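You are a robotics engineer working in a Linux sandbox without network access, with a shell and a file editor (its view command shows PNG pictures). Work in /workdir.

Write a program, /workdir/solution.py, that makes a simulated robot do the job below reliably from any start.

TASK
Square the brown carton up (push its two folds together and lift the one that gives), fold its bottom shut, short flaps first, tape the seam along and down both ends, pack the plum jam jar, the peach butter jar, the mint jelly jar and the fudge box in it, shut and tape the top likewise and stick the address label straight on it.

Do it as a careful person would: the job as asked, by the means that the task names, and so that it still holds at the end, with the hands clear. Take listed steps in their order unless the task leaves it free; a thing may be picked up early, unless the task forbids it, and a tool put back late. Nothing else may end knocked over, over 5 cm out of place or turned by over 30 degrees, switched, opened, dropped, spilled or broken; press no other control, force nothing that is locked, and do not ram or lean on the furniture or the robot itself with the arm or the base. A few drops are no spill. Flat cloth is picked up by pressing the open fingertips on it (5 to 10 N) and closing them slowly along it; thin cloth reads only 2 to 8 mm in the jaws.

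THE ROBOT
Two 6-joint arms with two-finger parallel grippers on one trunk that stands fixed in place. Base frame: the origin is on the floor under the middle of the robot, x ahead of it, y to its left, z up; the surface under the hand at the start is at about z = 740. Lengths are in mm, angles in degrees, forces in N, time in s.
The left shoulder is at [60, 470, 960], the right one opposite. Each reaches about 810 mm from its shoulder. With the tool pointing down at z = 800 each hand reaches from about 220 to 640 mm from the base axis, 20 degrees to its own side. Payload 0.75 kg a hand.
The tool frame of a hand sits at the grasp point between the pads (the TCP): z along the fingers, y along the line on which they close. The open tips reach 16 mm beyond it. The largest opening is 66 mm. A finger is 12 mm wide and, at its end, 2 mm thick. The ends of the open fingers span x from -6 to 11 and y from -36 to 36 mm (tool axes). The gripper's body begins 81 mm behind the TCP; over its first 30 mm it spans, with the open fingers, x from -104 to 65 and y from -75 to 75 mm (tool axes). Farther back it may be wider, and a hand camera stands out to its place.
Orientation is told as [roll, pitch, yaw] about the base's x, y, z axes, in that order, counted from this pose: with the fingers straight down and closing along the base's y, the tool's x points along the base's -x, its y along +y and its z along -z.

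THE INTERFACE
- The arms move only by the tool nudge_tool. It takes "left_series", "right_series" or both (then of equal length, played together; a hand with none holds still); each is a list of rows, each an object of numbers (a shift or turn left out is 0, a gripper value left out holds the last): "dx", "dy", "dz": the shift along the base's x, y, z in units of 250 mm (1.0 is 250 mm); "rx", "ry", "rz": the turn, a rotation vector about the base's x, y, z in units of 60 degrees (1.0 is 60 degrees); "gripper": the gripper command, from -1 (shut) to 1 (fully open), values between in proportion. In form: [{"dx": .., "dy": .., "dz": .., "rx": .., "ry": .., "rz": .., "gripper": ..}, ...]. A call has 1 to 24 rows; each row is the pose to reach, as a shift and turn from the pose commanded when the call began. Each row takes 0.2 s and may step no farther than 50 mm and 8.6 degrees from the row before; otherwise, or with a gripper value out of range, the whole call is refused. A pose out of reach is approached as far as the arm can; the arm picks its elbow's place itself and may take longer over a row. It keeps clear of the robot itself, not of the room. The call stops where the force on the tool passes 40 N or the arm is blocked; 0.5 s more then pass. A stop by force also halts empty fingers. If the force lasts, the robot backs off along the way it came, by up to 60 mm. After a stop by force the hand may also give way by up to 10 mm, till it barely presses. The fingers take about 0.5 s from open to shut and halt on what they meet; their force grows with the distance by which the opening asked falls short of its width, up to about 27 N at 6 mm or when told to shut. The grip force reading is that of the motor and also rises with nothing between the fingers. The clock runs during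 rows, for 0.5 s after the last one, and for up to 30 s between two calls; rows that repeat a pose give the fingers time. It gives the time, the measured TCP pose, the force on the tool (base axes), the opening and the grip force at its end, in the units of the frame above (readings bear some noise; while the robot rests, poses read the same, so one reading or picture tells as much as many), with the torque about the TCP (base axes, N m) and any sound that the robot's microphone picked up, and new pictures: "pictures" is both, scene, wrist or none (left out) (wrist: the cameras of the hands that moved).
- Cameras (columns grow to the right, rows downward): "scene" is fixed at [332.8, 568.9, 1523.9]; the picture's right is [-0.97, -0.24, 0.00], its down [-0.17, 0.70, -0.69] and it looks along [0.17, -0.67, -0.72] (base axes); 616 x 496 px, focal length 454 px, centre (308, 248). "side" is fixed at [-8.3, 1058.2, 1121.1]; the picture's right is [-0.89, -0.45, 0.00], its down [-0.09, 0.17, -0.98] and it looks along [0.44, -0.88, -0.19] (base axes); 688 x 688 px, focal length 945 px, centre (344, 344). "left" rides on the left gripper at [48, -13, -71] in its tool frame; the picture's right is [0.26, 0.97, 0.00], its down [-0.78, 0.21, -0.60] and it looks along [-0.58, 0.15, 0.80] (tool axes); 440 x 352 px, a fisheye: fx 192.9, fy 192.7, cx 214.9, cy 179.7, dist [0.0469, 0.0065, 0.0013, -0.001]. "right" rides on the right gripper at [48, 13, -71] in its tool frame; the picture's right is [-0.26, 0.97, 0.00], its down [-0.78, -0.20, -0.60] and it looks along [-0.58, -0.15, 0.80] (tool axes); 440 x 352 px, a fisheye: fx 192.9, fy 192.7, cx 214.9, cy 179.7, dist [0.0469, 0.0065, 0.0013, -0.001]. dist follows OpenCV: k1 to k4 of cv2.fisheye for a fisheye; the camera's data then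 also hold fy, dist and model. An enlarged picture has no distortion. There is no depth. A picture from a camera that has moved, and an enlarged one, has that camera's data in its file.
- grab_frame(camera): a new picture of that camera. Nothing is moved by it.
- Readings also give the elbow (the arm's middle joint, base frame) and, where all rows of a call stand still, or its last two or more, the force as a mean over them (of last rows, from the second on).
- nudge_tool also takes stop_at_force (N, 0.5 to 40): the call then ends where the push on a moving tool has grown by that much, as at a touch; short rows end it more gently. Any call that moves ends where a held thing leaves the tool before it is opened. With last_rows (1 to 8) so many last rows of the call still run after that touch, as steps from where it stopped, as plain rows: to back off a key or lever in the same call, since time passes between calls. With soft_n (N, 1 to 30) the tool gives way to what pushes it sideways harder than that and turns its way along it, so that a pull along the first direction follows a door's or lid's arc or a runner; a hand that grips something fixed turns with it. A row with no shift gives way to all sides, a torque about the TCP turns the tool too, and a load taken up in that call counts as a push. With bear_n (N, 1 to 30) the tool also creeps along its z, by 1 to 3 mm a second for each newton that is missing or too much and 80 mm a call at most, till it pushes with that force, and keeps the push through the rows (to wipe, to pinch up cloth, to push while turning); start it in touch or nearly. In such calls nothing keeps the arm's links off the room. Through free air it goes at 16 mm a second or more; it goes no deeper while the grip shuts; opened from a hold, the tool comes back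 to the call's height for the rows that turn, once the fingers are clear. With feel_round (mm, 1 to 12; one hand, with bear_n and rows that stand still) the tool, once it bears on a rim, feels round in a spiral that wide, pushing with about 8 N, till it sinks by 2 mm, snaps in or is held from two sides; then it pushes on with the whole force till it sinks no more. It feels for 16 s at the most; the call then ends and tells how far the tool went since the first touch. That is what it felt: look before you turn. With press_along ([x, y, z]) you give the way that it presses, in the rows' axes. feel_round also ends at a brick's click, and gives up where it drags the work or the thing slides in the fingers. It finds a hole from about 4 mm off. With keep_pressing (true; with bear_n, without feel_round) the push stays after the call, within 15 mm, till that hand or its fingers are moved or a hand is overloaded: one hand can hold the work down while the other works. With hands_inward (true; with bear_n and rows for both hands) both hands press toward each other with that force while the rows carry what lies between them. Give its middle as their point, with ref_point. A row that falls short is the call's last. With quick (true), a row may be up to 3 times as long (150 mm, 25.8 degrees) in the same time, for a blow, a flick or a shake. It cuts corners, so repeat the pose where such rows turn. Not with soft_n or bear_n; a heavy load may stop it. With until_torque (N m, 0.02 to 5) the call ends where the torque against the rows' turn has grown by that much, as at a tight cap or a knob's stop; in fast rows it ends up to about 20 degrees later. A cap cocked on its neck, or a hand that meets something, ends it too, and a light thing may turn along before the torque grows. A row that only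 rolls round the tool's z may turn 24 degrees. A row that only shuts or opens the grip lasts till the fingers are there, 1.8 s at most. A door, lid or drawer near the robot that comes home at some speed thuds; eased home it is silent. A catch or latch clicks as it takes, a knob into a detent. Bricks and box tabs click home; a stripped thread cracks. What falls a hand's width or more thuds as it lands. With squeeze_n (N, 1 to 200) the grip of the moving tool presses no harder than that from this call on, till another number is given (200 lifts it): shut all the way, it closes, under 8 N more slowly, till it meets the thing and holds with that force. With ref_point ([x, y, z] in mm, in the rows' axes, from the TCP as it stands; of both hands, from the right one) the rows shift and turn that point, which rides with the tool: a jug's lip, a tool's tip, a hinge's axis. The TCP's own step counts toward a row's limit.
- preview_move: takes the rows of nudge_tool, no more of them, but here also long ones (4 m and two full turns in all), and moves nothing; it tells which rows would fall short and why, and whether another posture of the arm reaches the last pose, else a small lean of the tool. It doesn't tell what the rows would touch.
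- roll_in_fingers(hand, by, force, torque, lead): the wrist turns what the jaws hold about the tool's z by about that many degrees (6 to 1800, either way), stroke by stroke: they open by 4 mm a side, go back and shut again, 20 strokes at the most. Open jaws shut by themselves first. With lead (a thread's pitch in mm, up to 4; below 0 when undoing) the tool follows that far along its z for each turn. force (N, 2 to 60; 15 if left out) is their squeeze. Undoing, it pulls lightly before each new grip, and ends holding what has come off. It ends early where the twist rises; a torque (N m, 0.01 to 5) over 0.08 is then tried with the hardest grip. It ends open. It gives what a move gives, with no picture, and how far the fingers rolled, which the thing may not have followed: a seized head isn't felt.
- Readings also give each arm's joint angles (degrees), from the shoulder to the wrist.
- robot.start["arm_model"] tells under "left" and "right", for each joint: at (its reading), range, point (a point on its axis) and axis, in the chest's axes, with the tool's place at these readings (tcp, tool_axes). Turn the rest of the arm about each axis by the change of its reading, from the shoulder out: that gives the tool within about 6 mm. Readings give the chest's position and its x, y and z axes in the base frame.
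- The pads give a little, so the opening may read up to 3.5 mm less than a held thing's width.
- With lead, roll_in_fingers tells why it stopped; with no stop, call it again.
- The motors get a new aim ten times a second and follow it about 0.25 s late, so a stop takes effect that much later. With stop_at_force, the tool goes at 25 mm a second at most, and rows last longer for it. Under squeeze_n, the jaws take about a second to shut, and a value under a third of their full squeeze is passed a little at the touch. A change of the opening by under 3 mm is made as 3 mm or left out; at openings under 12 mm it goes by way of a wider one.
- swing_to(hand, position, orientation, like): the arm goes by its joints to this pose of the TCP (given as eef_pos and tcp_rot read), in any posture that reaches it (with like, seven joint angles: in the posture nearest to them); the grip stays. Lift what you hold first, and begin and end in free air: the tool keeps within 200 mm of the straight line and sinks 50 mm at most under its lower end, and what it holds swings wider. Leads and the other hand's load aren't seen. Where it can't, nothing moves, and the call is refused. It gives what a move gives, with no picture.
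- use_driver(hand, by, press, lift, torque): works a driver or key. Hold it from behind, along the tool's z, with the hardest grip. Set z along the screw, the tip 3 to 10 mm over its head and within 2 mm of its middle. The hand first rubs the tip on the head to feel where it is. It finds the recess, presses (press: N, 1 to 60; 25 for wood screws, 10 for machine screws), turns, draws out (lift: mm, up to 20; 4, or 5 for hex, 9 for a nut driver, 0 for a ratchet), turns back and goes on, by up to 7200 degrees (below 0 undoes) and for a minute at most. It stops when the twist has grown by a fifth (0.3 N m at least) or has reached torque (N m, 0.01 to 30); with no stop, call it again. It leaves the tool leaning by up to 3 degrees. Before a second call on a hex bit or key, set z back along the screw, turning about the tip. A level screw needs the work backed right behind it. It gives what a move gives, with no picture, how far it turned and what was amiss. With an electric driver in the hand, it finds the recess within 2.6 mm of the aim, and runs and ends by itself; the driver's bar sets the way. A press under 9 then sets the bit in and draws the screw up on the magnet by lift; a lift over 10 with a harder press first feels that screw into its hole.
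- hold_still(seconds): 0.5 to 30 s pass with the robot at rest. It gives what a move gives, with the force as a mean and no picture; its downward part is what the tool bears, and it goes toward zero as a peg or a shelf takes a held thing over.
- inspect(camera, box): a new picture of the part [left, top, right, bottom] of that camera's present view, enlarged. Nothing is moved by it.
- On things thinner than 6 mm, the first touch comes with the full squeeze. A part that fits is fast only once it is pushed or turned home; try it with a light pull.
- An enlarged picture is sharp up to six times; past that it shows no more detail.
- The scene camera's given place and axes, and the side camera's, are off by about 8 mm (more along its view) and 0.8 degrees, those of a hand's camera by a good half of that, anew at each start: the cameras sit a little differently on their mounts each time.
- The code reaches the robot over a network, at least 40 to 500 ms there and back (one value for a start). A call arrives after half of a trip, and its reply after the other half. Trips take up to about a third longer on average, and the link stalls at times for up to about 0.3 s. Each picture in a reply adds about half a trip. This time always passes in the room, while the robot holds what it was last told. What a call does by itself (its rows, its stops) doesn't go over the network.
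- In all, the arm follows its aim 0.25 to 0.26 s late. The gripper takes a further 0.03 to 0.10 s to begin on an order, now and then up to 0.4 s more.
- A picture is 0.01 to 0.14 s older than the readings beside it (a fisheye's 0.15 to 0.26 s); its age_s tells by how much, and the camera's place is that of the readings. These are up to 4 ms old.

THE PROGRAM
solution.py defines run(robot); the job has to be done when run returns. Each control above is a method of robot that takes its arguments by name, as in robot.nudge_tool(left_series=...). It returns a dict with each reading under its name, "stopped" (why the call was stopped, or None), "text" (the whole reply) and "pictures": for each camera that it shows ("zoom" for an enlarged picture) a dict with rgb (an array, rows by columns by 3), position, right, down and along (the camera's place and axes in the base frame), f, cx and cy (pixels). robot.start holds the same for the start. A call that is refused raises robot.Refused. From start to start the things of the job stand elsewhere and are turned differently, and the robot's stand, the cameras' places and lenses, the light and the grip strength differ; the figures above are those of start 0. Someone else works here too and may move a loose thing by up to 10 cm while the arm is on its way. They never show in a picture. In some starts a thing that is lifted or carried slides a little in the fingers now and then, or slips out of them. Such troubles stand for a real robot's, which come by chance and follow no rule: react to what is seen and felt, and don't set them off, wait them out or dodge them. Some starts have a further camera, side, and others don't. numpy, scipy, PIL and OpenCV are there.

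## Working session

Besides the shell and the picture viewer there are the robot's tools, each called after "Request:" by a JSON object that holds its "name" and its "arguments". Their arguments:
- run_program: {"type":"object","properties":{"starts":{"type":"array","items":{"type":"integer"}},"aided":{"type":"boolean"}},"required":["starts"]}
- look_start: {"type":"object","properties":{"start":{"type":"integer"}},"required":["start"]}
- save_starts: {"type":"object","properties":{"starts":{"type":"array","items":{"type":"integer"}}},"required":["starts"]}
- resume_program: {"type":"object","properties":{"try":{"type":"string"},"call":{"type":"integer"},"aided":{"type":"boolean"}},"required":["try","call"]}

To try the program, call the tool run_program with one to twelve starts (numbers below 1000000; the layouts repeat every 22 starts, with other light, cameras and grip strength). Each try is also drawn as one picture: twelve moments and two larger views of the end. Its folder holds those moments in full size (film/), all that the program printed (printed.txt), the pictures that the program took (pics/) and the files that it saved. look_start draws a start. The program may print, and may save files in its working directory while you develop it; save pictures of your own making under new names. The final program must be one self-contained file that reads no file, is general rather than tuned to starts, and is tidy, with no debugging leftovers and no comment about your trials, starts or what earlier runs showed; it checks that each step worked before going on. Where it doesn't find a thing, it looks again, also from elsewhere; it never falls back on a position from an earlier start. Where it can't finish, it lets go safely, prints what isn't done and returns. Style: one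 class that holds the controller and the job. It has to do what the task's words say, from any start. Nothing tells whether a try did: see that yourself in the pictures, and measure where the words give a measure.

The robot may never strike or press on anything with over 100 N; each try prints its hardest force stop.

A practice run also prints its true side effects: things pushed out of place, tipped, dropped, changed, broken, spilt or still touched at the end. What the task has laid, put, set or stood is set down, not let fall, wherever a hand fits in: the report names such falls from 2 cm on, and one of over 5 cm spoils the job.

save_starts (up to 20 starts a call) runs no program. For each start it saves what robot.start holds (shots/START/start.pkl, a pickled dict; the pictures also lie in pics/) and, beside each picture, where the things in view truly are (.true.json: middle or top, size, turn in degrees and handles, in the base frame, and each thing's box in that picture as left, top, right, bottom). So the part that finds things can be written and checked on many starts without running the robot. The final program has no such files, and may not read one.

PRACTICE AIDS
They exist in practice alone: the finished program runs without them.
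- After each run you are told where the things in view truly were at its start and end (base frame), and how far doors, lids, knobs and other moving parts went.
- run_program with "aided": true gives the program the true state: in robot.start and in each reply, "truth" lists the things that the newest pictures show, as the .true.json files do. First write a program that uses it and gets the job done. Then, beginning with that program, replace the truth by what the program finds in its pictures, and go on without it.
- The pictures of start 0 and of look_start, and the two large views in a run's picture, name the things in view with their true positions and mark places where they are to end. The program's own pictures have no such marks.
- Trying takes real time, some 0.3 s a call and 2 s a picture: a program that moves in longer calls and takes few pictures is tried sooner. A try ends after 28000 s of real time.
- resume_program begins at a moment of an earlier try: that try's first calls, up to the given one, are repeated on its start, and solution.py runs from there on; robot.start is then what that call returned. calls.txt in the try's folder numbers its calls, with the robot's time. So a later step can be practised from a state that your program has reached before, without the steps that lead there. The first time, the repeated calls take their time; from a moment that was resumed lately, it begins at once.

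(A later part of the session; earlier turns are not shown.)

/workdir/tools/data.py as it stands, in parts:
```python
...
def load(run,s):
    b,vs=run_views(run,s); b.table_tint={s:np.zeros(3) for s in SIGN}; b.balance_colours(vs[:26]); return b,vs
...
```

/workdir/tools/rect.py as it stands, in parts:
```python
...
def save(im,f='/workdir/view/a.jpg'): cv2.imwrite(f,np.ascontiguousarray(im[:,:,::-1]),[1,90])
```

```bash
cd /workdir && for s in 132 133 134 136 50 139 141 148 149 151 152 153; do echo "--- $s"; ./lg 86 $s | grep -E '! grip|! taped|MISHAP|thud|^== (bottom|top)' | cut -c1-120; done
```

```text
--- 132
== bottom 329
! grip [46.3 0.4 -2. ] [0.9 -3.4 0.7] 0.9
! grip [35. 0.2 -0.9] [-0.5 -4.9 0. ] 0.85
! grip [36.7 -0. -2.1] [0.4 -2.7 0.8] 0.9
! taped 5 4 4
! grip [29.8 0.2 -2.1] [-0.2 -4.9 15.7] 0.96
! grip [47.8 0.3 -2.1] [0.2 -1.9 0. ] 0.86
! grip [36.3 -0.1 -1.5] [-0.3 -4.1 -1. ] 0.9
! grip [34.5 -0.4 -0.9] [-0.1 -4.2 -0.9] 0.87
! grip [24.3 -0. -0.8] [-0.4 -3.6 0.8] 0.81
! grip [22.7 -0.8 -0.5] [-0.2 -3.1 1.4] 0.81
! grip [6.6 -1.3 -1.2] [-0.1 -3.4 2.8] 0.91
! MISHAP the tape would not take
! grip [6.5 0.5 -1.6] [0.2 -6. -0.5] 0.94
! MISHAP the long flap was not gripped
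! MISHAP the long flap was not gripped
! MISHAP the long flap was not gripped
! MISHAP the long flap was not gripped
! MISHAP the long flap was not gripped
--- 133
== bottom 302
! grip [45.9 -1.1 -2.7] [-0.3 -6. -0.2] 0.85
! grip [37.9 -0.5 -0.4] [0.3 -4. -0.6] 0.87
! grip [40. -0.4 -1.8] [0.1 -3.8 -0.1] 0.9
! taped 5 5 8
! grip [36.3 -0.2 -3.5] [-0.4 -4.8 12.5] 0.9
== top 706
! grip [44. 0. -1.9] [0.4 -3.2 -0.7] 0.83
! grip [38.1 -0.1 -0.6] [0.1 -3.4 -0.7] 0.83
! grip [38.5 -0.1 -2.1] [0.3 -3.6 -0.5] 0.9
! taped 5 5 8
! grip [35.2 0.4 -2.2] [0.8 -3.4 12.2] 0.88
--- 134
== bottom 470
! grip [45.2 0.1 -1.3] [0.4 -3.9 -1.2] 0.84
! start_strip:1764 ['heard: thud', 'stopped in row 7 (right hand): the held thing left the tool; the commanded pose is n
! MISHAP stopped in row 7 (right hand): the held thing left the tool; the commanded pose is now the measured one
--- 136
== bottom 272
! grip [42.8 -1.5 -2.8] [0.5 1.8 2.1] 0.8
! grip [30.3 1.1 -1.3] [-0.1 -2.4 -5.5] 0.77
! grip [34.2 0.6 -2.1] [-0.1 -2.4 -3.4] 0.6
! taped 4 4 6
! grip [26.8 1.1 -2. ] [-0.3 -3. 16. ] 0.88
== top 727
! grip [43.6 0.5 3.1] [-0.3 -5.4 3.9] 0.69
! grip [24.7 3. -1.3] [-0. -3.3 -3. ] 0.6
! grip [24.1 3.8 -1.4] [0.1 -3.6 -3.2] 0.59
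! grip [13.2 1.2 -1.2] [0.1 -4.7 0.8] 0.51
! grip [14. 0.9 -1.2] [-0.3 -3.9 0.9] 0.5
! taped 5 5 8
! grip [9.3 1.5 -0.5] [0.2 -5. 19.2] 0.68
--- 50
== bottom 306
! grip [45.2 -0. -1.8] [0.8 -3.5 0.6] 0.85
! grip [38.4 0.2 -1. ] [0.1 -3.8 0.1] 0.79
! grip [39.3 0.1 -2.2] [0.1 -3.7 -0.3] 0.87
! taped 5 5 8
! grip [35.3 0.8 -2.5] [0.2 -4.1 14.2] 0.88
== top 747
! grip [46.7 0. -1.2] [0.9 -4. 1.2] 0.87
! grip [39.8 0.2 -0.5] [-0.1 -4.1 0.7] 0.81
! grip [40.4 0. -1.1] [-0.1 -3.4 0.7] 0.84
! taped 5 5 8
! grip [37.1 0.7 -2.5] [-0.6 -5.4 12.6] 0.89
--- 139
== bottom 281
! grip [44.9 0. -1.6] [1.2 -2.9 -0.3] 0.86
! grip [35.3 -0.1 -0.5] [0.2 -4.1 -1.4] 0.8
! grip [35.9 -0.7 -1.3] [-0.1 -4.4 -0.8] 0.83
! taped 5 5 6
! grip [29.2 0.1 -1.5] [1.2 -3.4 16.2] 0.93
! MISHAP the tape gun could not be gripped
! grip [44.2 -0.5 -0.9] [1.1 -5.6 -0.6] 0.86
! grip [33.5 0.1 -0.4] [-0.1 -4.9 -0.5] 0.76
! grip [30.1 0.2 -0.2] [0. -4.7 -5.5] 0.58
! taped 4 4 8
! grip [23.9 -0.5 -0.9] [0.2 -5.2 17.8] 0.97
== top 1027
! MISHAP the tape gun could not be gripped
! MISHAP the tape gun could not be gripped
! MISHAP the tape gun could not be gripped
! grip [46.3 0.8 -2.2] [0.6 -1.7 -1. ] 0.85
! grip [35.1 -0.1 -0.9] [-0.1 -3.8 -1.8] 0.81
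! grip [34.1 -0.5 -1.9] [0.3 -3. -0.9] 0.84
! taped 5 5 8
! grip [31.2 0.5 -2.2] [-0.1 -4.3 17.5] 0.92
--- 141
== bottom 324
! grip [42.4 0. 1.9] [-0.2 2.5 -1. ] 0.74
! grip [39.7 -1.3 -0.8] [-0.2 -3.9 -1.9] 0.74
! grip [40.5 -0.5 -1.6] [0.1 -1.8 -0.8] 0.64
! taped 5 5 8
! grip [39.4 -0.3 -2.2] [0.9 -3.3 13.6] 0.93
== top 797
! grip [47.5 -0.2 0.5] [-0. -4.1 -0.9] 0.84
! grip [40.6 -1.1 3.7] [-0.3 -3.8 -2.1] 0.78
! grip [41.1 -0.9 0.7] [-0.3 -3.7 -0.6] 0.66
! taped 5 5 8
! grip [35.5 0.5 0.2] [-0.4 -3.8 11.6] 0.87
--- 148
! MISHAP the fudge box was not gripped
== bottom 349
! grip [46.2 -1.1 0.7] [0.1 -4.6 1.2] 0.86
! grip [39.3 0.3 -0.2] [-0.1 -4.7 1.2] 0.75
! grip [41.4 -0.4 -0.4] [0. -4.1 1.4] 0.76
! taped 5 4 7
! grip [35.9 0.5 -1.1] [-0.2 -4.1 12.5] 0.88
== top 747
! grip [46. -0.8 -0.2] [0. -3.2 0.7] 0.89
! grip [38.4 0.2 -0.1] [0. -3.9 1.1] 0.76
! grip [40.9 0. -0.4] [-0.3 -3.8 0.9] 0.75
! taped 5 4 7
! grip [35.5 0.7 -0.9] [-0.4 -3.7 12.9] 0.89
--- 149
== bottom 295
! grip [44.6 -0.3 -1.1] [-0. -4.3 0.2] 0.88
! grip [34.5 -0.5 -0.6] [-0.2 -4.8 0.4] 0.78
! grip [34.4 -1. -1.3] [-0.2 -4. 0.6] 0.69
! taped 5 5 5
! grip [27. 0.6 -1.7] [-0.3 -4.1 16.3] 0.97
! grip [43.9 -0.5 -0.9] [-0.1 -3. 0.4] 0.89
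! grip [32. -0.1 -0.8] [-0.3 -3.6 0.3] 0.75
! grip [33.7 -0.6 -1.4] [0.1 -3.3 -0.1] 0.64
! taped 5 4 6
! grip [25.8 0.3 -1.7] [0. -2.9 16.1] 0.97
== top 838
! grip [45.8 0.5 -1. ] [0.5 -3.5 0.1] 0.9
! grip [35. -0.3 -0.3] [-0.8 -4.6 0.2] 0.78
! grip [35.2 -0.3 -1.5] [-0.3 -3.9 0.9] 0.64
! taped 5 4 5
! grip [28.9 1.2 -1.7] [0.2 -4. 15.8] 0.95
! grip [46.3 0.2 -1.4] [0.6 -3.4 0.4] 0.91
! grip [35.8 -0.5 0.3] [-0.7 -4.8 0.2] 0.81
! grip [36.4 -0.7 -1.7] [-0.2 -3.7 0.8] 0.69
! taped 5 4 4
! grip [30.3 0.6 -1.7] [0.2 -3.8 15.7] 0.94
! grip [42.9 -0.6 -0.6] [0.2 -4.3 0.8] 0.86
! grip [32.2 -0.3 -0.7] [-0.3 -4.2 1.9] 0.74
! grip [33.1 -0.9 -0.9] [-0.3 -4.6 1.1] 0.62
! taped 5 4 7
! grip [24. 0.3 -0.4] [0.1 -3.6 13.1] 0.85
--- 151
== bottom 278
! grip [48. -0.3 -1.6] [0.6 -2.8 -1. ] 0.87
! grip [40.5 -1.8 -0. ] [-0.1 -3. -1.7] 0.88
! grip [39.8 -0.5 -2.5] [0.6 -3.1 -1.7] 0.83
! taped 5 4 7
! grip [35.7 -0.2 -3. ] [-0.3 -2.6 16.5] 0.9
== top 690
! grip [47.7 -0.2 -0.7] [1.3 -3.4 -1.8] 0.84
! grip [39. -0.6 0.1] [-0.2 -4.1 -2.5] 0.81
! grip [39.7 -0.7 -1. ] [0.1 -3.7 -1. ] 0.78
! taped 5 5 8
! grip [36.9 -0.1 -3.4] [-0.4 -5.6 16.6] 0.92
! MISHAP the left arm found no free way
! MISHAP the left arm found no free way
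! MISHAP the left arm found no free way
! MISHAP the left arm found no free way
! MISHAP the left arm found no free way
! MISHAP the left arm found no free way
! MISHAP the left arm found no free way
--- 152
== bottom 327
! grip [48.4 -1.3 2.8] [0.2 -5.2 1.3] 0.79
! grip [38.1 -0.5 6.9] [-0.2 -3. -0.6] 0.76
! grip [38.8 -0.1 4.7] [-0.5 -4.7 -0.8] 0.73
! taped 5 5 8
! grip [30.8 1.1 -1.6] [-0.7 -2.2 12.5] 0.75
== top 759
! grip [47.1 -0.9 0.8] [0.2 -5. 0.5] 0.78
! grip [34.1 0.1 -1.1] [-0.1 -2.7 -1.6] 0.69
! grip [35.5 0.3 -1.4] [-0.4 -3.9 -1.5] 0.65
! taped 6 5 8
! grip [29.8 1.1 -0.9] [-0.6 -1.2 13.2] 0.81
--- 153
== bottom 310
! grip [41.1 -1.2 1.8] [-0.3 -5.7 1.2] 0.71
! grip [32.1 -0.7 0.2] [-0.1 -4.2 -1.3] 0.6
! grip [34. -0.4 0.9] [-0.1 -4.5 -1.1] 0.6
! taped 5 5 8
! grip [28.5 1.3 -0.8] [-0.6 -1.6 13. ] 0.86
! MISHAP stopped in row 4 (right hand): the held thing left the tool; the commanded pose is now the measured one
== top 829
! grip [47. -0.4 0.2] [0.2 -5.4 0.3] 0.77
! grip [40.5 -1.5 0.8] [-0.3 -5.2 1.8] 0.68
! grip [40.9 -1.3 -0.1] [-0.3 -4.7 1.4] 0.67
! taped 5 5 8
! grip [37.2 0.6 -0.4] [-0.1 -5.5 13.2] 0.91
```

View /workdir/runs/086_start134/film.png

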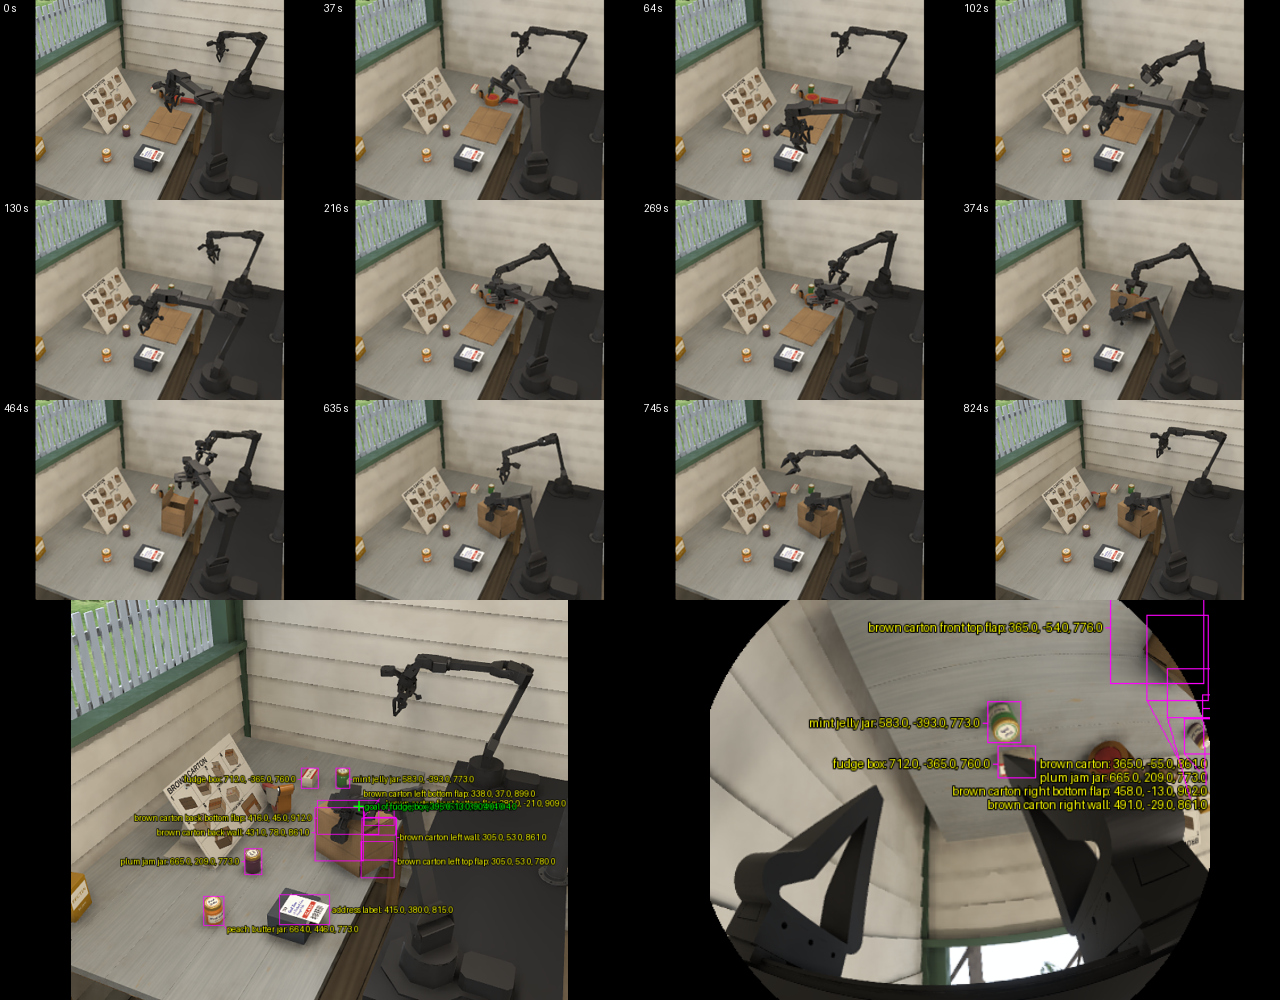

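```bash
cd /workdir && grep -n '' runs/086_start134/calls.txt | sed -n 305,345p | cut -c1-160; ls runs/086_start134/pics | grep scene; ls runs/086_start134/film
```

```text
305:305 579.1 s nudge_tool
306:306 580.3 s nudge_tool
307:307 582.0 s nudge_tool
308:308 583.8 s nudge_tool
309:309 585.4 s nudge_tool
310:310 587.9 s swing_to
311:311 591.4 s swing_to
312:312 593.1 s nudge_tool
313:313 594.5 s hold_still
314:314 595.1 s grab_frame
315:315 596.7 s hold_still
316:316 597.2 s grab_frame
317:317 601.1 s swing_to
318:318 602.7 s nudge_tool
319:319 605.8 s swing_to
320:320 607.3 s nudge_tool
321:321 611.9 s nudge_tool
322:322 615.4 s nudge_tool
323:323 617.6 s nudge_tool
324:324 620.5 s swing_to
325:325 621.9 s nudge_tool
326:326 623.3 s hold_still
327:327 623.7 s grab_frame
328:328 629.0 s swing_to
329:329 630.7 s nudge_tool
330:330 632.2 s hold_still
331:331 632.6 s grab_frame
332:332 634.5 s nudge_tool
333:333 639.2 s swing_to
334:334 640.9 s nudge_tool
335:335 642.4 s hold_still
336:336 642.8 s grab_frame
337:337 646.3 s swing_to
338:338 647.9 s nudge_tool
339:339 649.3 s hold_still
340:340 649.9 s grab_frame
341:341 654.0 s swing_to
342:342 655.6 s nudge_tool
343:343 657.1 s hold_still
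344:344 657.5 s grab_frame
345:345 662.4 s swing_to
000_scene.json
000_scene.png
344_scene.json
344_scene.png
489_scene.json
489_scene.png
00_0s.png
01_37s.png
02_64s.png
03_102s.png
04_130s.png
05_216s.png
06_269s.png
07_374s.png
08_464s.png
09_635s.png
10_745s.png
11_824s.png
```

```bash
cd /workdir && python3 - <<'E'
from PIL import Image
ims=[Image.open(f'runs/086_start134/pics/{n}_scene.png').crop((150,130,450,370)).resize((750,600),Image.LANCZOS) for n in (344,489)]
o=Image.new('RGB',(1500,600))
for i,m in enumerate(ims): o.paste(m,(750*i,0))
o.save('view/a.jpg',quality=88)
E
python3 - <<'E'
import pickle,glob
for f in sorted(glob.glob('/workdir/runs/086_start134/views*.pkl')):
    d=pickle.load(open(f,'rb'))
    for v in d['views']:
        t=v['truth'].get('red tape gun')
        if t and v['time']>540: print(round(v['time']),v['by'],{k:t[k] for k in t if k in('centre','yaw','tilt','handles')})
E
```

```text
545 still_there {'centre': [489.0, -263.0, 769.0], 'yaw': 6.0, 'tilt': 0, 'handles': [[397.0, -290.0, 769.0]]}
568 measure_gun {'centre': [572.0, -71.0, 1103.0], 'yaw': -10.0, 'tilt': 91, 'handles': [[548.0, -63.0, 1195.0]]}
731 still_there {'centre': [752.0, -147.0, 789.0], 'yaw': 133.0, 'tilt': 90, 'handles': [[815.0, -215.0, 772.0]]}
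```

View /workdir/view/a.jpg

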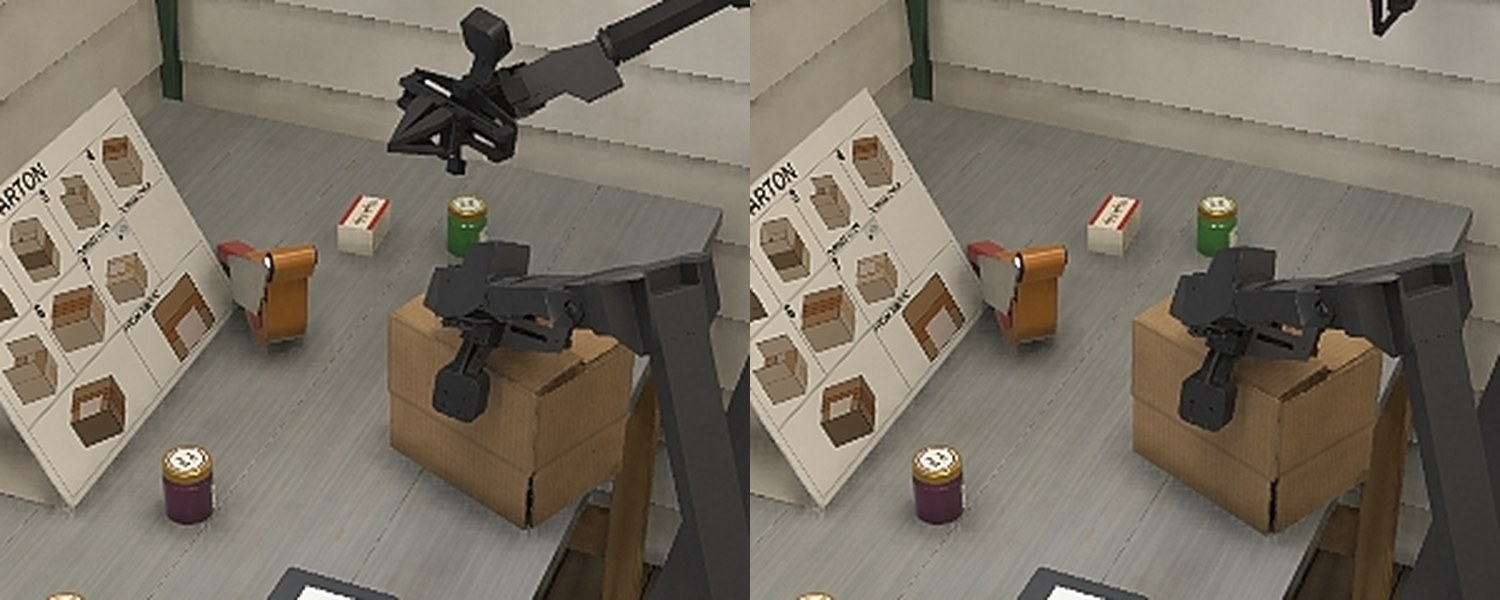

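```bash
cd /workdir; ./lg 86 139 bottom 150 | grep -v '^\[' | head -90; ./lg 86 151 label 200 | head -30
```

```text
== bottom 281
! tape 0.09 [-20.5 15.7 0. ]
pinched | l e[0 -2 -1] F[0 2 1] o2 | r e[-2 -1 0] F[2 2 1] o66
turned | l e[0 1 -1] F[1 4 2] o2 | r e[-2 -1 0] F[1 2 1] o66
! carton inverted [398. -1.2 -24.5 1.9] [6. -2. 15. 106.] 0.91
err [-0.3 2.3] 0.8 true [3. 0. 1. 101. 99.]
folded right | l e[0 0 -1] F[1 0 2] o2 | r e[2 1 12] F[0 2 6] o0
rolled | l e[-1 0 -1] F[2 -4 -1] o2 | r e[2 1 9] F[0 0 7] o0
hold | l e[1 -6 20] F[1 0 14] o0 | r e[1 2 2] F[3 3 0] o50
! carton inverted [396.8 -2.5 -24.6 0.5] [93. 91. 91. 92.] 0.83
err [-1. -0.6] 0.7 true [1. 86. 91. 102. 99.]
! seen tape gun 0.65 [0. -1.7 0. ] 0.0
! seen tape gun 0.61 [0. -1.7 0. ] -1.5
err [1.4 -0.6] 1
! seen tape gun 0.62 [0. -1.7 0. ] 0.0
err [1.4 -0.3] 1
! seen tape gun 0.61 [0. -1.7 0. ] -1.5
err [1.4 -0.3] 1
! seen tape gun 0.63 [0. -1.7 0. ] -1.5
err [1.4 -1. ] 1
! seen tape gun 0.62 [0. 0. 0.] 0.0
err [1.4 -1. ] 1
! grip [44.9 0. -1.6] [1.2 -2.9 -0.3] 0.86
! grip [35.3 -0.1 -0.5] [0.2 -4.1 -1.4] 0.8
hold | l e[4 -4 21] F[1 -1 15] o0 | r e[0 -2 23] F[5 3 1] o22
! grip [35.9 -0.7 -1.3] [-0.1 -4.4 -0.8] 0.83
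! taped 5 5 6
! grip [29.2 0.1 -1.5] [1.2 -3.4 16.2] 0.93
! carton inverted [397.3 -1.8 -24.8 -0. ] [94. 71. 85. 92.] 0.83
err [-0.7 0.2] 0.5 true [1. 91. 91. 102. 99.]
! tape 0.8 [2.2 -0.1 0. ]
folded left right | l e[1 -4 17] F[0 -1 11] o0 | r e[0 3 9] F[-1 1 10] o0
hold | l e[2 -5 20] F[0 1 12] o0 | r e[1 1 -3] F[3 4 1] o49
! carton inverted [397.8 -2. -24.8 0.5] [93. 90. 92. 92.] 0.87
err [-0.2 0.3] 0.5 true [1. 91. 91. 102. 99.]
! seen tape gun 0.64 [0. 3.3 0. ] -3.0
! seen tape gun 0.61 [-1.7 -1.7 0. ] -1.5
err [2.4 0.4] 1
! seen tape gun 0.63 [0. 0. 0.] -1.5
err [2.4 -0.6] 1
! seen tape gun 0.61 [-1.7 0. 0. ] 0.0
err [2.4 -0.6] 1
! seen tape gun 0.63 [0. -1.7 0. ] 0.0
err [2.4 0.7] 1
! seen tape gun 0.61 [-1.7 -1.7 0. ] -1.5
err [2.4 0.7] 1
! seen tape gun 0.62 [-1.7 -3.3 0. ] -1.5
err [0.8 0.4] 1
! seen tape gun 0.61 [0. -1.7 0. ] 0.0
err [0.8 0.4] 1
! MISHAP the tape gun could not be gripped
! carton inverted [396.8 -1.7 -25.2 -0.3] [93. 70. 85. 85.] 0.83
err [-1.2 0.2] 0.1 true [1. 90. 91. 102. 99.]
! tape 0.8 [3.1 0.4 0. ]
folded left right | l e[1 -4 17] F[2 -2 10] o0 | r e[1 1 9] F[1 0 7] o0
hold | l e[2 -4 20] F[1 -1 14] o0 | r e[0 0 0] F[2 4 -1] o50
! carton inverted [396.5 -3.2 -24.6 0.5] [94. 90. 91. 92.] 0.85
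err [-1.2 -0.5] 0.7 true [1. 90. 91. 102. 99.]
! seen tape gun 0.65 [1.7 -1.7 0. ] -1.5
! seen tape gun 0.62 [0. 0. 0.] 0.0
err [2.4 -2.3] 0
! seen tape gun 0.64 [0. 0. 0.] 0.0
err [2.4 0.7] 1
! seen tape gun 0.61 [0. -3.3 0. ] -1.5
err [2.4 0.7] 1
! seen tape gun 0.63 [0. -3.3 0. ] -1.5
err [2.4 -1.6] 1
! seen tape gun 0.62 [-1.7 0. 0. ] 0.0
err [2.4 -1.6] 1
! seen tape gun 0.63 [0. 0. 0.] -1.5
err [2.4 -0.6] 0
! seen tape gun 0.63 [-1.7 -1.7 0. ] 0.0
err [2.4 -0.6] 0
! grip [44.2 -0.5 -0.9] [1.1 -5.6 -0.6] 0.86
! grip [33.5 0.1 -0.4] [-0.1 -4.9 -0.5] 0.76
hold | l e[2 -5 21] F[-1 0 15] o0 | r e[4 -6 22] F[7 0 0] o23
! grip [30.1 0.2 -0.2] [0. -4.7 -5.5] 0.58
! blocked ['right']
! taped 4 4 8
! grip [23.9 -0.5 -0.9] [0.2 -5.2 17.8] 0.97
! carton inverted [384.2 3.7 -23.7 -0.4] [52. 70. 91. 91.] 0.8
err [-0.2 -0.2] -0.4 true [1. 90. 91. 102. 99.]
! tape 0.8 [3.1 0.3 0. ]
== tip1 775
squeezed | l e[7 10 -3] F[9 7 -4] o66 | r e[2 -6 -2] F[-6 -11 3] o66
turned 0.5 | l e[10 10 -4] F[5 10 -1] o66 | r e[4 -5 -3] F[-6 -13 2] o66
set down | l e[9 10 -2] F[1 14 1] o66 | r e[4 -4 0] F[-7 -16 9] o65
! carton lying [407.6 -4.4 -20. ] [] 0.81
err [2.4 -0.6] -0.2 true []
== tip2 810
== label 853
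! stuck 0.2 [27.8 -38.7 0. ] 0.0
! searched address label 0.67 [1. 1. 0.] 0.0
! MISHAP the left arm found no free way
! carton upright [411.4 -10.4 -26. -1.3] [98. 36. 93. 93.] 0.82
err [0.5 0.8] 0.6 true [-2. 90. 90. 90. 90.] plum[-54 -38 -60] peac[65 -36 -60] mint[-61 40 -60] fudg[5 22 -75]5
! stuck 0.2 [29.1 -39.2 0. ] 3.552713678800501e-15
! searched address label 0.67 [0. 0. 0.] 0.0
! MISHAP the left arm found no free way
! carton upright [410.9 -10.1 -26.2 -2. ] [97. 65. 86. 92.] 0.85
err [-0.2 0.8] 0.4 true [-2. 90. 90. 90. 90.] plum[-54 -38 -60] peac[65 -36 -60] mint[-61 40 -60] fudg[5 22 -75]5
! stuck 0.2 [22.6 -39. 0. ] -3.552713678800501e-15
! searched address label 0.68 [0. 0. 0.] 0.0
! MISHAP the left arm found no free way
! carton upright [411.1 -10.4 -26.5 -1.9] [96. 36. 92. 92.] 0.82
err [0.2 0.6] 0.1 true [-2. 90. 90. 90. 90.] plum[-54 -38 -60] peac[65 -36 -60] mint[-61 40 -60] fudg[5 22 -75]5
! stuck 0.2 [29.5 -39. 0. ] 7.105427357601002e-15
! searched address label 0.67 [0. -1. 0.] 0.0
! MISHAP the left arm found no free way
! carton upright [411.2 -10.3 -26.1 -1.5] [98. 36. 92. 92.] 0.82
err [0.2 0.8] 0.5 true [-2. 90. 90. 90. 90.] plum[-54 -38 -60] peac[65 -36 -60] mint[-61 40 -60] fudg[5 22 -75]5
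! stuck 0.2 [27.8 -38.7 0. ] 0.0
! searched address label 0.67 [0. 1. 0.] 0.0
! MISHAP the left arm found no free way
! carton upright [411.4 -10.4 -26. -1.2] [98. 36. 92. 93.] 0.82
err [0.5 0.8] 0.5 true [-2. 90. 90. 90. 90.] plum[-54 -38 -60] peac[65 -36 -60] mint[-61 40 -60] fudg[5 22 -75]5
! stuck 0.2 [27.8 -38.7 0. ] 3.552713678800501e-15
! searched address label 0.67 [0. 0. 0.] 0.0
! MISHAP the left arm found no free way
! carton upright [411.3 -10.2 -26.2 -2.1] [100. 36. 92. 92.] 0.82
```

```bash
cd /workdir && cat src/d_see.py src/e_fit.py | head -240
```

```text
    # ------------------------------------------------------------------ seeing

    def unhidden(self, view):
        """Where a picture shows the room, and not the fingers or the rim of the lens."""
        rows, columns = view['rgb'].shape[:2]
        mask = np.zeros((rows, columns), np.uint8)
        cv2.circle(mask, (round(view['cx']), round(view['cy'])), 215, 1, -1)
        point, rot = self.true_pose(view['side'], view['joints'])
        for k in (1, -1):
            rings = np.array([[(x * half, k * (view['opening'] / 2 + y), z)
                               for x in (1, 0, -1) for y in (-2, thick)]
                              for z in np.linspace(19, -73, 14)
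                              for half, thick in [np.minimum(vec(8, 4) + (16 - z) * vec(.32, .4), 27)]])
            pixels = self.project(view, point + rings @ rot.T).astype(np.int32)
            for pair in zip(pixels, pixels[1:]):
                cv2.fillConvexPoly(mask, cv2.convexHull(np.vstack(pair)), 0)
        return mask.astype(np.float32)

    def tints(self, view):
        """The picture as warmth, redness, brightness and a fourth layer that is 1 where it counts."""
        if 'tints' not in view:
            red, green, blue = np.moveaxis(np.log(view['rgb'].astype(np.float32) + 6), 2, 0)
            mask, light = self.unhidden(view), (red + green + blue) / 3
            around = cv2.blur(light * mask, (101, 101)) / (cv2.blur(mask, (101, 101)) + 1e-6)
            view['tints'] = np.dstack([red - blue, 1.7 * (.58 * red - green + .42 * blue),
                                       light - around, mask])
        return view['tints'] - np.append(self.table_tint[view['side']], 0).astype(np.float32)

    def sample(self, view, image, points):
        """What an image of this view holds at a two-dimensional array of points."""
        return cv2.remap(image, self.project(view, points).astype(np.float32), None, cv2.INTER_LINEAR)

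    def balance_colours(self, views):
        """Takes the table's own tint, as each camera shows it, for neutral."""
        table = level_grid(vec(480, 0, TABLE), 160, 560, 20)
        for side in SIGN:
            seen = np.vstack([self.sample(view, self.tints(view), table).reshape(-1, 4)
                              for view in views if view['side'] == side])
            self.table_tint[side] += np.median(seen[seen[:, 3] > .99, :3], axis=0) * (1, 1, 0)

    def top_view(self, views, grid):
        """The tints of a level grid of points, from the views that see each point best."""
        total = np.zeros(grid.shape[:2] + (4,))
        for view in views:
            seen = self.sample(view, self.tints(view), grid)
            ray = view['eye'] - grid
            weight = (seen[..., 3] > .99) * (1e5 * ray[..., 2] / np.linalg.norm(ray, axis=2)**3 / 300)**2
            total += seen * weight[..., None]
        return (total[..., :3] / (total[..., 3:] + 1e-9)).astype(np.float32)

    @staticmethod
    def likeness(top, shapes, yaw, step):
        """For each point of a top view, how well a pattern laid there correlates with it."""
        size = max(math.hypot(abs(x) + a, abs(y) + b) + r for x, y, a, b, r, _ in shapes) + 12
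        grid = level_grid(0, size, size, step) @ rz(yaw)
        pattern, mask = np.zeros(grid.shape, np.float32), np.zeros(grid.shape[:2], np.float32)
        for *shape, tint in shapes:
            distance = outside(grid, *shape)
            pattern += np.clip(.5 - distance / (step + 1), 0, 1)[..., None] * (tint - pattern)
            mask = np.maximum(mask, distance < size / 8)
        mask /= mask.sum()
        pattern -= (pattern * mask[..., None]).sum((0, 1))
        product = sum(cv2.filter2D(top[..., i], -1, pattern[..., i] * mask) for i in range(3))
        variance = (cv2.filter2D(top * top, -1, mask) - cv2.filter2D(top, -1, mask)**2).sum(2)
        expected = (pattern**2 * mask[..., None]).sum()
        return product / np.sqrt(expected * (np.maximum(variance, 0) + expected / 8))

    def match_pattern(self, name, views, centre, span, yaws, step, avoid=()):
        """The (likeness, place, yaw) that fits a thing's pattern best within a span of a centre."""
        margin = 225 if name == CARTON else 175 if name == GUN else 100
        grid = level_grid(vec(*centre[:2], 0), span[0] + margin, span[1] + margin, step)
        allowed = outside(grid, *centre[:2], *span, 0) <= 0
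        for place in avoid:
            allowed &= outside(grid, *place[:2], 0, 0, 45) > 0
        layers = [(self.top_view(views, grid + Z * z), shapes) for z, shapes in PATTERNS[name]]
        if name in JARS:  # a lid is bright right out to its rim
            rim = np.abs(outside(level_grid(0, 25, 25, step), 0, 0, 0, 0, 20.5)) < 3.5
            allowed &= cv2.filter2D(layers[0][0][..., 2], -1, rim / rim.sum()) > -.2
        best = -1, centre, 0
        for yaw in yaws:
            fits = allowed * np.mean([self.likeness(*layer, yaw, step) for layer in layers], axis=0)
            if fits.max() > best[0]:
                best = fits.max(), grid[np.unravel_index(fits.argmax(), fits.shape)], yaw
        return best

    def locate(self, name, views, centre, span, yaws, avoid=()):
        """The same, first roughly and then to the millimetre."""
        step = 5 if name in (CARTON, GUN) else 3
        _, centre, yaw = self.match_pattern(name, views, centre, span, yaws, step, avoid)
        yaws = [0] if name in JARS else yaw + np.arange(-6, 6.1, 1.5)
        fit, centre, yaw = self.match_pattern(name, views, centre, (9, 9), yaws, step / 3)
        return fit, vec(*centre[:2], PATTERNS[name][0][0]), yaw

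    def clear_of_hands(self, view):
        """Where a picture shows neither hand."""
        mask, side = self.tints(view)[..., 3].copy(), SIDE[-SIGN[view['side']]]
        other = hand_outline(side, self.true_pose(side, view['other']), 30)
        if ((other - view['eye']) @ view['axes'][:, 2]).min() > 30:
            cv2.fillConvexPoly(mask, cv2.convexHull(self.project(view, other).astype(np.int32)), 0)
        return mask

    def evidence(self, view, colour):
        """Per pixel: 1 where it has the colour, -1 where it has not, 0 where a hand hides it."""
        warmth, redness, _, seen = np.moveaxis(self.tints(view), 2, 0)
        red = np.clip((redness - .45) / .15, -1, 1)
        warm = np.clip((warmth - .55 * colour[0]) / .12, -1, 1)
        found = red if colour == RED else np.minimum(warm, -red)
        return seen * np.maximum(found, -self.clear_of_hands(view))

    def outline_score(self, views, solids, margin):
        """A function that tells how well the outlines of (colour, corners) solids fit the views.

        The views are resampled as plain cameras that frame the given solids with a margin.
        """
        frames, colours = [], sorted({colour for colour, _ in solids})
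        for view in views:
            rays = np.vstack([corners for _, corners in solids]) - view['eye']
            along = unit(unit(rays).mean(0))
            right = unit(np.cross(view['axes'][:, 1], along))
            axes = np.c_[right, np.cross(along, right), along]
            focal = 160 / min(np.abs(rays @ axes[:, :2] / (rays @ axes[:, 2:])).max() + margin, 1.7)
            grid = view['eye'] + level_grid(Z * focal, 160, 160, 1).swapaxes(0, 1) @ axes.T
            layers = [self.sample(view, self.evidence(view, colour), grid) for colour in colours]
            for layer in layers:
                known = np.abs(layer)
                layer -= .6 * known * cv2.blur(layer, (21, 21)) / (cv2.blur(known, (21, 21)) + 1e-3)
            frames.append((view['eye'], axes, focal, layers))

        def score(solids):
            total = area = 0
            for eye, axes, focal, layers in frames:
                canvas = np.zeros((321, 321), np.uint8)
                for colour, corners in solids:
                    local = (corners - eye) @ axes
                    pixels = 16 * (local[:, :2] * focal / np.maximum(local[:, 2:], 5) + 160)
                    cv2.fillConvexPoly(canvas, cv2.convexHull(pixels.astype(np.int32)),
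                                       colours.index(colour) + 1, shift=4)
                for i, layer in enumerate(layers):
                    covered = layer[canvas == i + 1]
                    total, area = total + covered.sum(), area + np.abs(covered).sum()
            return total, total / (area + 1)
        return score

    def edge_score(self, views, blur):
        """A function that tells how well the visible edges of panels lie on edges in the views."""
        slopes, along = [], np.linspace(.06, .94, 9)[:, None]
        for view in views:
            smooth = cv2.GaussianBlur(self.tints(view)[..., :3], (0, 0), blur) * blur
            down, right = np.gradient(smooth, axis=(0, 1))
            slopes.append(np.dstack([(right**2).sum(2), 2 * (right * down).sum(2), (down**2).sum(2),
                                     cv2.erode(self.clear_of_hands(view), np.ones((5, 5)))]))

        def score(panels):
            begin, end = (panels[:, corners].reshape(-1, 1, 3) for corners in ([0, 0, 3, 3], [1, 2, 1, 2]))
            points, sides = begin + (end - begin) * along, panels[:, 1:3] - panels[:, :1]
            normals = unit(np.cross(sides[:, :1], sides[:, 1:]))
            to_panel = np.linalg.inv(np.concatenate([sides, normals], 1))
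            local, total = (points.reshape(-1, 3) - panels[:, :1]) @ to_panel, 0
            for view, slope in zip(views, slopes):
                eye = (view['eye'] - panels[:, :1]) @ to_panel
                hit = eye + (local - eye) * eye[..., 2:] / (eye - local + 1e-9)[..., 2:]
                hidden = ((local[..., 2] * np.sign(eye[..., 2]) < -1)
                          & (np.abs(hit[..., :2] - .5).max(-1) < .495)).any(0)
                pixels = self.project(view, points).astype(np.float32)
                dx, dy = np.moveaxis(np.gradient(pixels, axis=1), 2, 0)
                xx, xy, yy, seen = np.moveaxis(cv2.remap(slope, pixels, None, cv2.INTER_LINEAR), 2, 0)
                length = np.hypot(dx, dy) + 1e-6
                across = np.sqrt(np.abs(xx * dy * dy - xy * dx * dy + yy * dx * dx)) / length
                total += (seen * length * (across / (across + .1) - .25)).ravel() @ ~hidden
            return total
        return score

    @staticmethod
    def best_fit(score, start, steps):
        """Improves the first values of `start`, as many as there are steps."""
        x, rest = start[:len(steps)], start[len(steps):]
        for scale in (1, .3):
            simplex = x + np.vstack([0 * steps, np.diag(steps * scale)])
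            x = minimize(lambda x: -score(np.r_[x, rest]), x, method='Nelder-Mead', options={
                'initial_simplex': simplex, 'xatol': .15, 'fatol': math.inf, 'maxfev': 500}).x
        return np.r_[x, rest]

    def fit_carton(self, views, shape):
        """How well a shape fits, the best values for its panels, and how purely brown they are.

        The outline finds the carton; the edges then give its flaps and its exact place.
        """
        centre, yaw = self.things[CARTON]
        frame = carton_panels('inverted', *centre[:2], yaw, *LIKELY['inverted'][0])
        outline = self.outline_score(views, [(BROWN, panel) for panel in frame], .25)
        rough, fine = self.edge_score(views, 1.8), self.edge_score(views, .8)

        def brown(x, part=0):
            return outline([(BROWN, panel) for panel in carton_panels(shape, *x)])[part]

        def near(x):
            return brown(x) / 40 + rough(carton_panels(shape, *x))

        def exact(x):
            return fine(carton_panels(shape, *x)) - (x[3]**2 / 2 if len(x) > 4 else 0)

        steps = vec(20, 20, 12, 12)[:4 if shape == 'tube' else 3]
        tried = [vec(centre[0] + x, centre[1] + y, yaw + turn, *rest)
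                 for x, y, turn, rest in itertools.product(
                     (0, -55, 55), (0, -55, 55), (0, -30, 30, -60, 60, 90), LIKELY[shape])]
        starts = [max(tried[:len(LIKELY[shape])], key=brown)] + sorted(tried, key=brown)[-3:]
        fits = [self.best_fit(brown, start, steps) for start in starts]
        x = max((np.r_[x[:2], yaw + wrap(x[2] - yaw, 180), x[3:]] for x in fits), key=near)
        for part in (.25, .15):
            for i in range(4, len(x)):
                x = max((np.r_[x[:i], bend, x[i + 1:]] for bend in range(-15, 121 if i > 5 else 94, 3)),
                        key=near)
            x = self.best_fit(near, x, steps * part)
        x = self.best_fit(exact, x, vec(2, 2, 1, 1.5, 3, 3, 3, 3)[:len(x)])
        return near(x), x, brown(x, 1)

    def fit_gun(self, view):
        """How the hand holds the gun, and how purely the gun's colours fill its outline."""
        point, rot = self.true_pose('right', view['joints'])

        def grip(x):
            return x[:3], from_rotvec(x[3:]) @ GUN_GRIP[1]

        def solids(x):
            place, turn = grip(x)
            return [(colour, point + (corners - place) @ turn @ rot.T) for colour, corners in GUN_SOLIDS]

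        def fit(x):
            return score(solids(x))[0] - 240 * np.log1p(((x - usual) / spread)**2).sum()

        usual, spread = vec(40, 0, -2, 0, -4, 0), vec(80, 3.5, 3.5, 2.5, 5, 80)
        score = self.outline_score([view], solids(usual), .1)
        tried = [usual + (u, 0, 0, 0, pivot, turn) for u, pivot, turn in itertools.product(
            (-16, -8, 0, 8), (-20, -10, 0, 10), (0, 8, 16))]
        x = self.best_fit(fit, max(tried, key=fit), vec(5, 2, 3, 2, 4, 4))
        return grip(x), score(solids(x))[1]
```

```bash
cd /workdir && ./lg 86 149 bottom 120 | grep -E '^\[|taped|grip' | head -70; echo; ./lg 86 133 bottom 120 | grep -E '^\[|taped|grip' | head -34
```

```text
[155 80 68] p-0.7 e [0 0 -9] F-5
[150 55 84] p-0.6 e [0 0 -8] F-5
! grip [44.6 -0.3 -1.1] [-0. -4.3 0.2] 0.88
[145 -45 84] p-0.5 e [0 0 -5] F-2
[116 -45 84] p-0.4 e [2 0 -2] F-7
[110 -45 84 20] p4.2 e [11 -5 1] F-6 r
[110 -45 84 24] p5.0 e [9 -5 1] F-6 r
[110 -32 84 24] p4.4 e [9 -3 -3] F-8 rr
[110 -32 84 28] p6.4 e [10 -4 -2] F-6 rr
[110 -20 84 28] p5.8 e [11 -4 -4] F-9 rr
[110 -6 84 28] p5.8 e [10 -4 -3] F-8 rrr
[116 -6 84] p-0.8 e [3 -2 2] F-4 rrr
! grip [34.5 -0.5 -0.6] [-0.2 -4.8 0.4] 0.78
[116 26 86] p-0.6 e [1 -1 -3] F-6 rrr
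[92 24 88] p-0.4 e [2 0 -2] F-5 rrr
[84 4 88] p-0.6 e [2 -2 7] F4 rrrr
[76 -11 88] p-1.0 e [6 -3 22] F12 rrrr
[55 -11 88] p-0.7 e [1 -4 22] F3 rrrrr
[-20 -11 86] p-0.6 e [3 -4 22] F3 rr
[-75 -12 84] p-0.5 e [5 -4 21] F3 rrrr
[-128 -8 78] p-0.7 e [5 -4 9] F-6 rrrrr
[-132 -14 40] p-1.9 e [5 0 1] F-4 rrrrr
! grip [34.4 -1. -1.3] [-0.2 -4. 0.6] 0.69
[-132 -14 40] p-2.0 e [4 0 1] F-2 rrrrr
[-116 -14 40] p-2.2 e [0 0 -1] F-7 rrrrr
[-110 -14 40 -20] p-8.4 e [-7 -1 -1] F-6 rrrrr
[-110 -32 40 -20] p-8.5 e [-6 -2 1] F-2 rrrrr
[-110 -52 40 -20] p-7.3 e [-6 -1 1] F-2 rrrrr
[-110 -52 40 -24] p-10.6 e [-7 -1 -1] F-5 rrrrr
[-110 -52 47 -24] p-8.5 e [-9 -1 0] F-6 rrrrrs
[-150 50 48] p-1.3 e [1 0 -4] F-8 rrrrrs
[0 120 45] p-1.6 e [0 0 -5] F-7 rrrrrs
! taped 5 5 5
! grip [27. 0.6 -1.7] [-0.3 -4.1 16.3] 0.97
[155 80 68] p-1.1 e [5 -1 -13] F-4 rrrrrs
[150 55 84] p-0.7 e [5 0 -13] F-5 rrrrrs
! grip [43.9 -0.5 -0.9] [-0.1 -3. 0.4] 0.89
[145 -45 84] p-0.5 e [3 -3 -11] F-2 rrrrrs
[116 -45 84] p-0.1 e [1 1 1] F-6
[110 -45 84 20] p3.9 e [9 -2 2] F-5 r
[110 -45 84 24] p4.6 e [9 -2 2] F-7 r
[110 -45 84 28] p6.2 e [9 -2 3] F-7 r
[110 -32 84 28] p6.3 e [8 -2 -1] F-8 rr
[110 -20 84 28] p5.1 e [10 -3 -2] F-8 rr
[110 -6 84 28] p5.0 e [9 -2 -1] F-9 rrr
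[110 -6 84 32] p6.7 e [11 -2 0] F-6 rrr
[116 -6 84] p-0.5 e [-1 1 3] F-3 rrr
! grip [32. -0.1 -0.8] [-0.3 -3.6 0.3] 0.75
[116 26 86] p-0.8 e [0 2 -1] F-6 rrr
[92 24 88] p-0.4 e [0 2 0] F-5 rrr
[84 4 88] p-0.3 e [-1 1 6] F-1 rrr
[76 -12 88] p0.8 e [5 -1 21] F11 rrrr
[55 -12 88] p-0.5 e [0 -2 22] F2 rrrrr
[-20 -12 86] p-0.5 e [1 -2 20] F2 rr
[-75 -14 84] p-0.3 e [2 -1 22] F2 rrr
[-128 -9 78] p-0.9 e [1 -1 13] F-6 rrrr
[-132 -14 40] p-1.9 e [0 0 3] F-3 rrrr
! grip [33.7 -0.6 -1.4] [0.1 -3.3 -0.1] 0.64
[-132 -14 40] p-2.0 e [-1 1 4] F-2 rrrr
[-116 -14 40] p-3.4 e [-1 0 -3] F-7 rrrr
[-110 -14 40 -20] p-10.4 e [-7 -1 0] F-6 rrrrr
[-110 -32 40 -20] p-9.9 e [-8 -1 3] F-3 rrrrrr
[-110 -52 40 -20] p-10.2 e [-8 -1 3] F-1 rrrrrr
[-110 -52 47 -20] p-8.1 e [-10 -2 0] F-6 rrrrrrs
[-150 50 48] p-1.5 e [-1 0 -4] F-7 rrrrrrs
[0 120 45] p-1.7 e [2 0 -5] F-7 rrrrrrs
! taped 5 4 6
! grip [25.8 0.3 -1.7] [0. -2.9 16.1] 0.97
[155 80 68] p-0.9 e [2 -1 -10] F-4 rrrrrrs
[150 55 84] p-0.7 e [2 -1 -11] F-4 rrrrrrs

[155 80 68] p-0.9 e [0 0 -9] F-6
[150 55 84] p-0.8 e [0 1 -8] F-5
! grip [45.9 -1.1 -2.7] [-0.3 -6. -0.2] 0.85
[145 -45 84] p-0.3 e [1 -1 -7] F-3
[116 -45 84] p-0.6 e [0 1 3] F-6
[110 -45 84 20] p6.1 e [11 -3 4] F-6 r
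[110 -32 84 20] p5.4 e [10 -3 0] F-8 rr
[110 -20 84 20] p5.6 e [10 -3 1] F-8 rr
[110 -6 84 20] p5.8 e [9 -3 1] F-7 rrr
[116 -6 84] p-0.6 e [1 -1 5] F-4 rrr
! grip [37.9 -0.5 -0.4] [0.3 -4. -0.6] 0.87
[116 26 86] p-0.7 e [-2 1 2] F-7 rrr
[92 24 88] p-0.4 e [0 1 2] F-5 rrr
[84 4 88] p-0.6 e [1 0 11] F0 rrr
[76 -7 88] p-0.4 e [3 -1 21] F10 rrrr
[55 -8 88] p-0.4 e [0 -2 22] F1 rrrrr
[-20 -8 86] p-0.2 e [0 -3 23] F2 rr
[-75 -7 84] p-0.3 e [2 -2 22] F2 rrrr
[-128 -2 78] p-0.8 e [0 -3 11] F-6 rrrrr
[-132 -14 40] p-1.8 e [1 0 3] F-3 rrrrr
! grip [40. -0.4 -1.8] [0.1 -3.8 -0.1] 0.9
[-132 -14 40] p-1.9 e [0 0 4] F-3 rrrrr
[-116 -14 40] p-2.4 e [-1 0 -2] F-5 rrrrr
[-110 -14 40 -20] p-10.4 e [-10 -1 -2] F-6 rrrrrr
[-110 -32 40 -20] p-10.9 e [-10 -2 3] F-2 rrrrrrr
[-110 -52 40 -20] p-10.8 e [-10 -2 3] F0 rrrrrrrr
[-110 -52 47 -20] p-7.7 e [-11 -1 0] F-6 rrrrrrrr
[-110 -52 54 -20] p-7.2 e [-13 -1 0] F-7 rrrrrrrrs
[-150 50 48] p-1.5 e [1 1 -2] F-7 rrrrrrrrs
[0 120 45] p-1.7 e [1 1 -6] F-7 rrrrrrrrs
! taped 5 5 8
! grip [36.3 -0.2 -3.5] [-0.4 -4.8 12.5] 0.9
[155 80 68] p-1.2 e [-1 0 -9] F-3 rrrrrrrrs
[150 55 84] p-0.5 e [0 -1 -10] F-3 rrrrrrrrs
```

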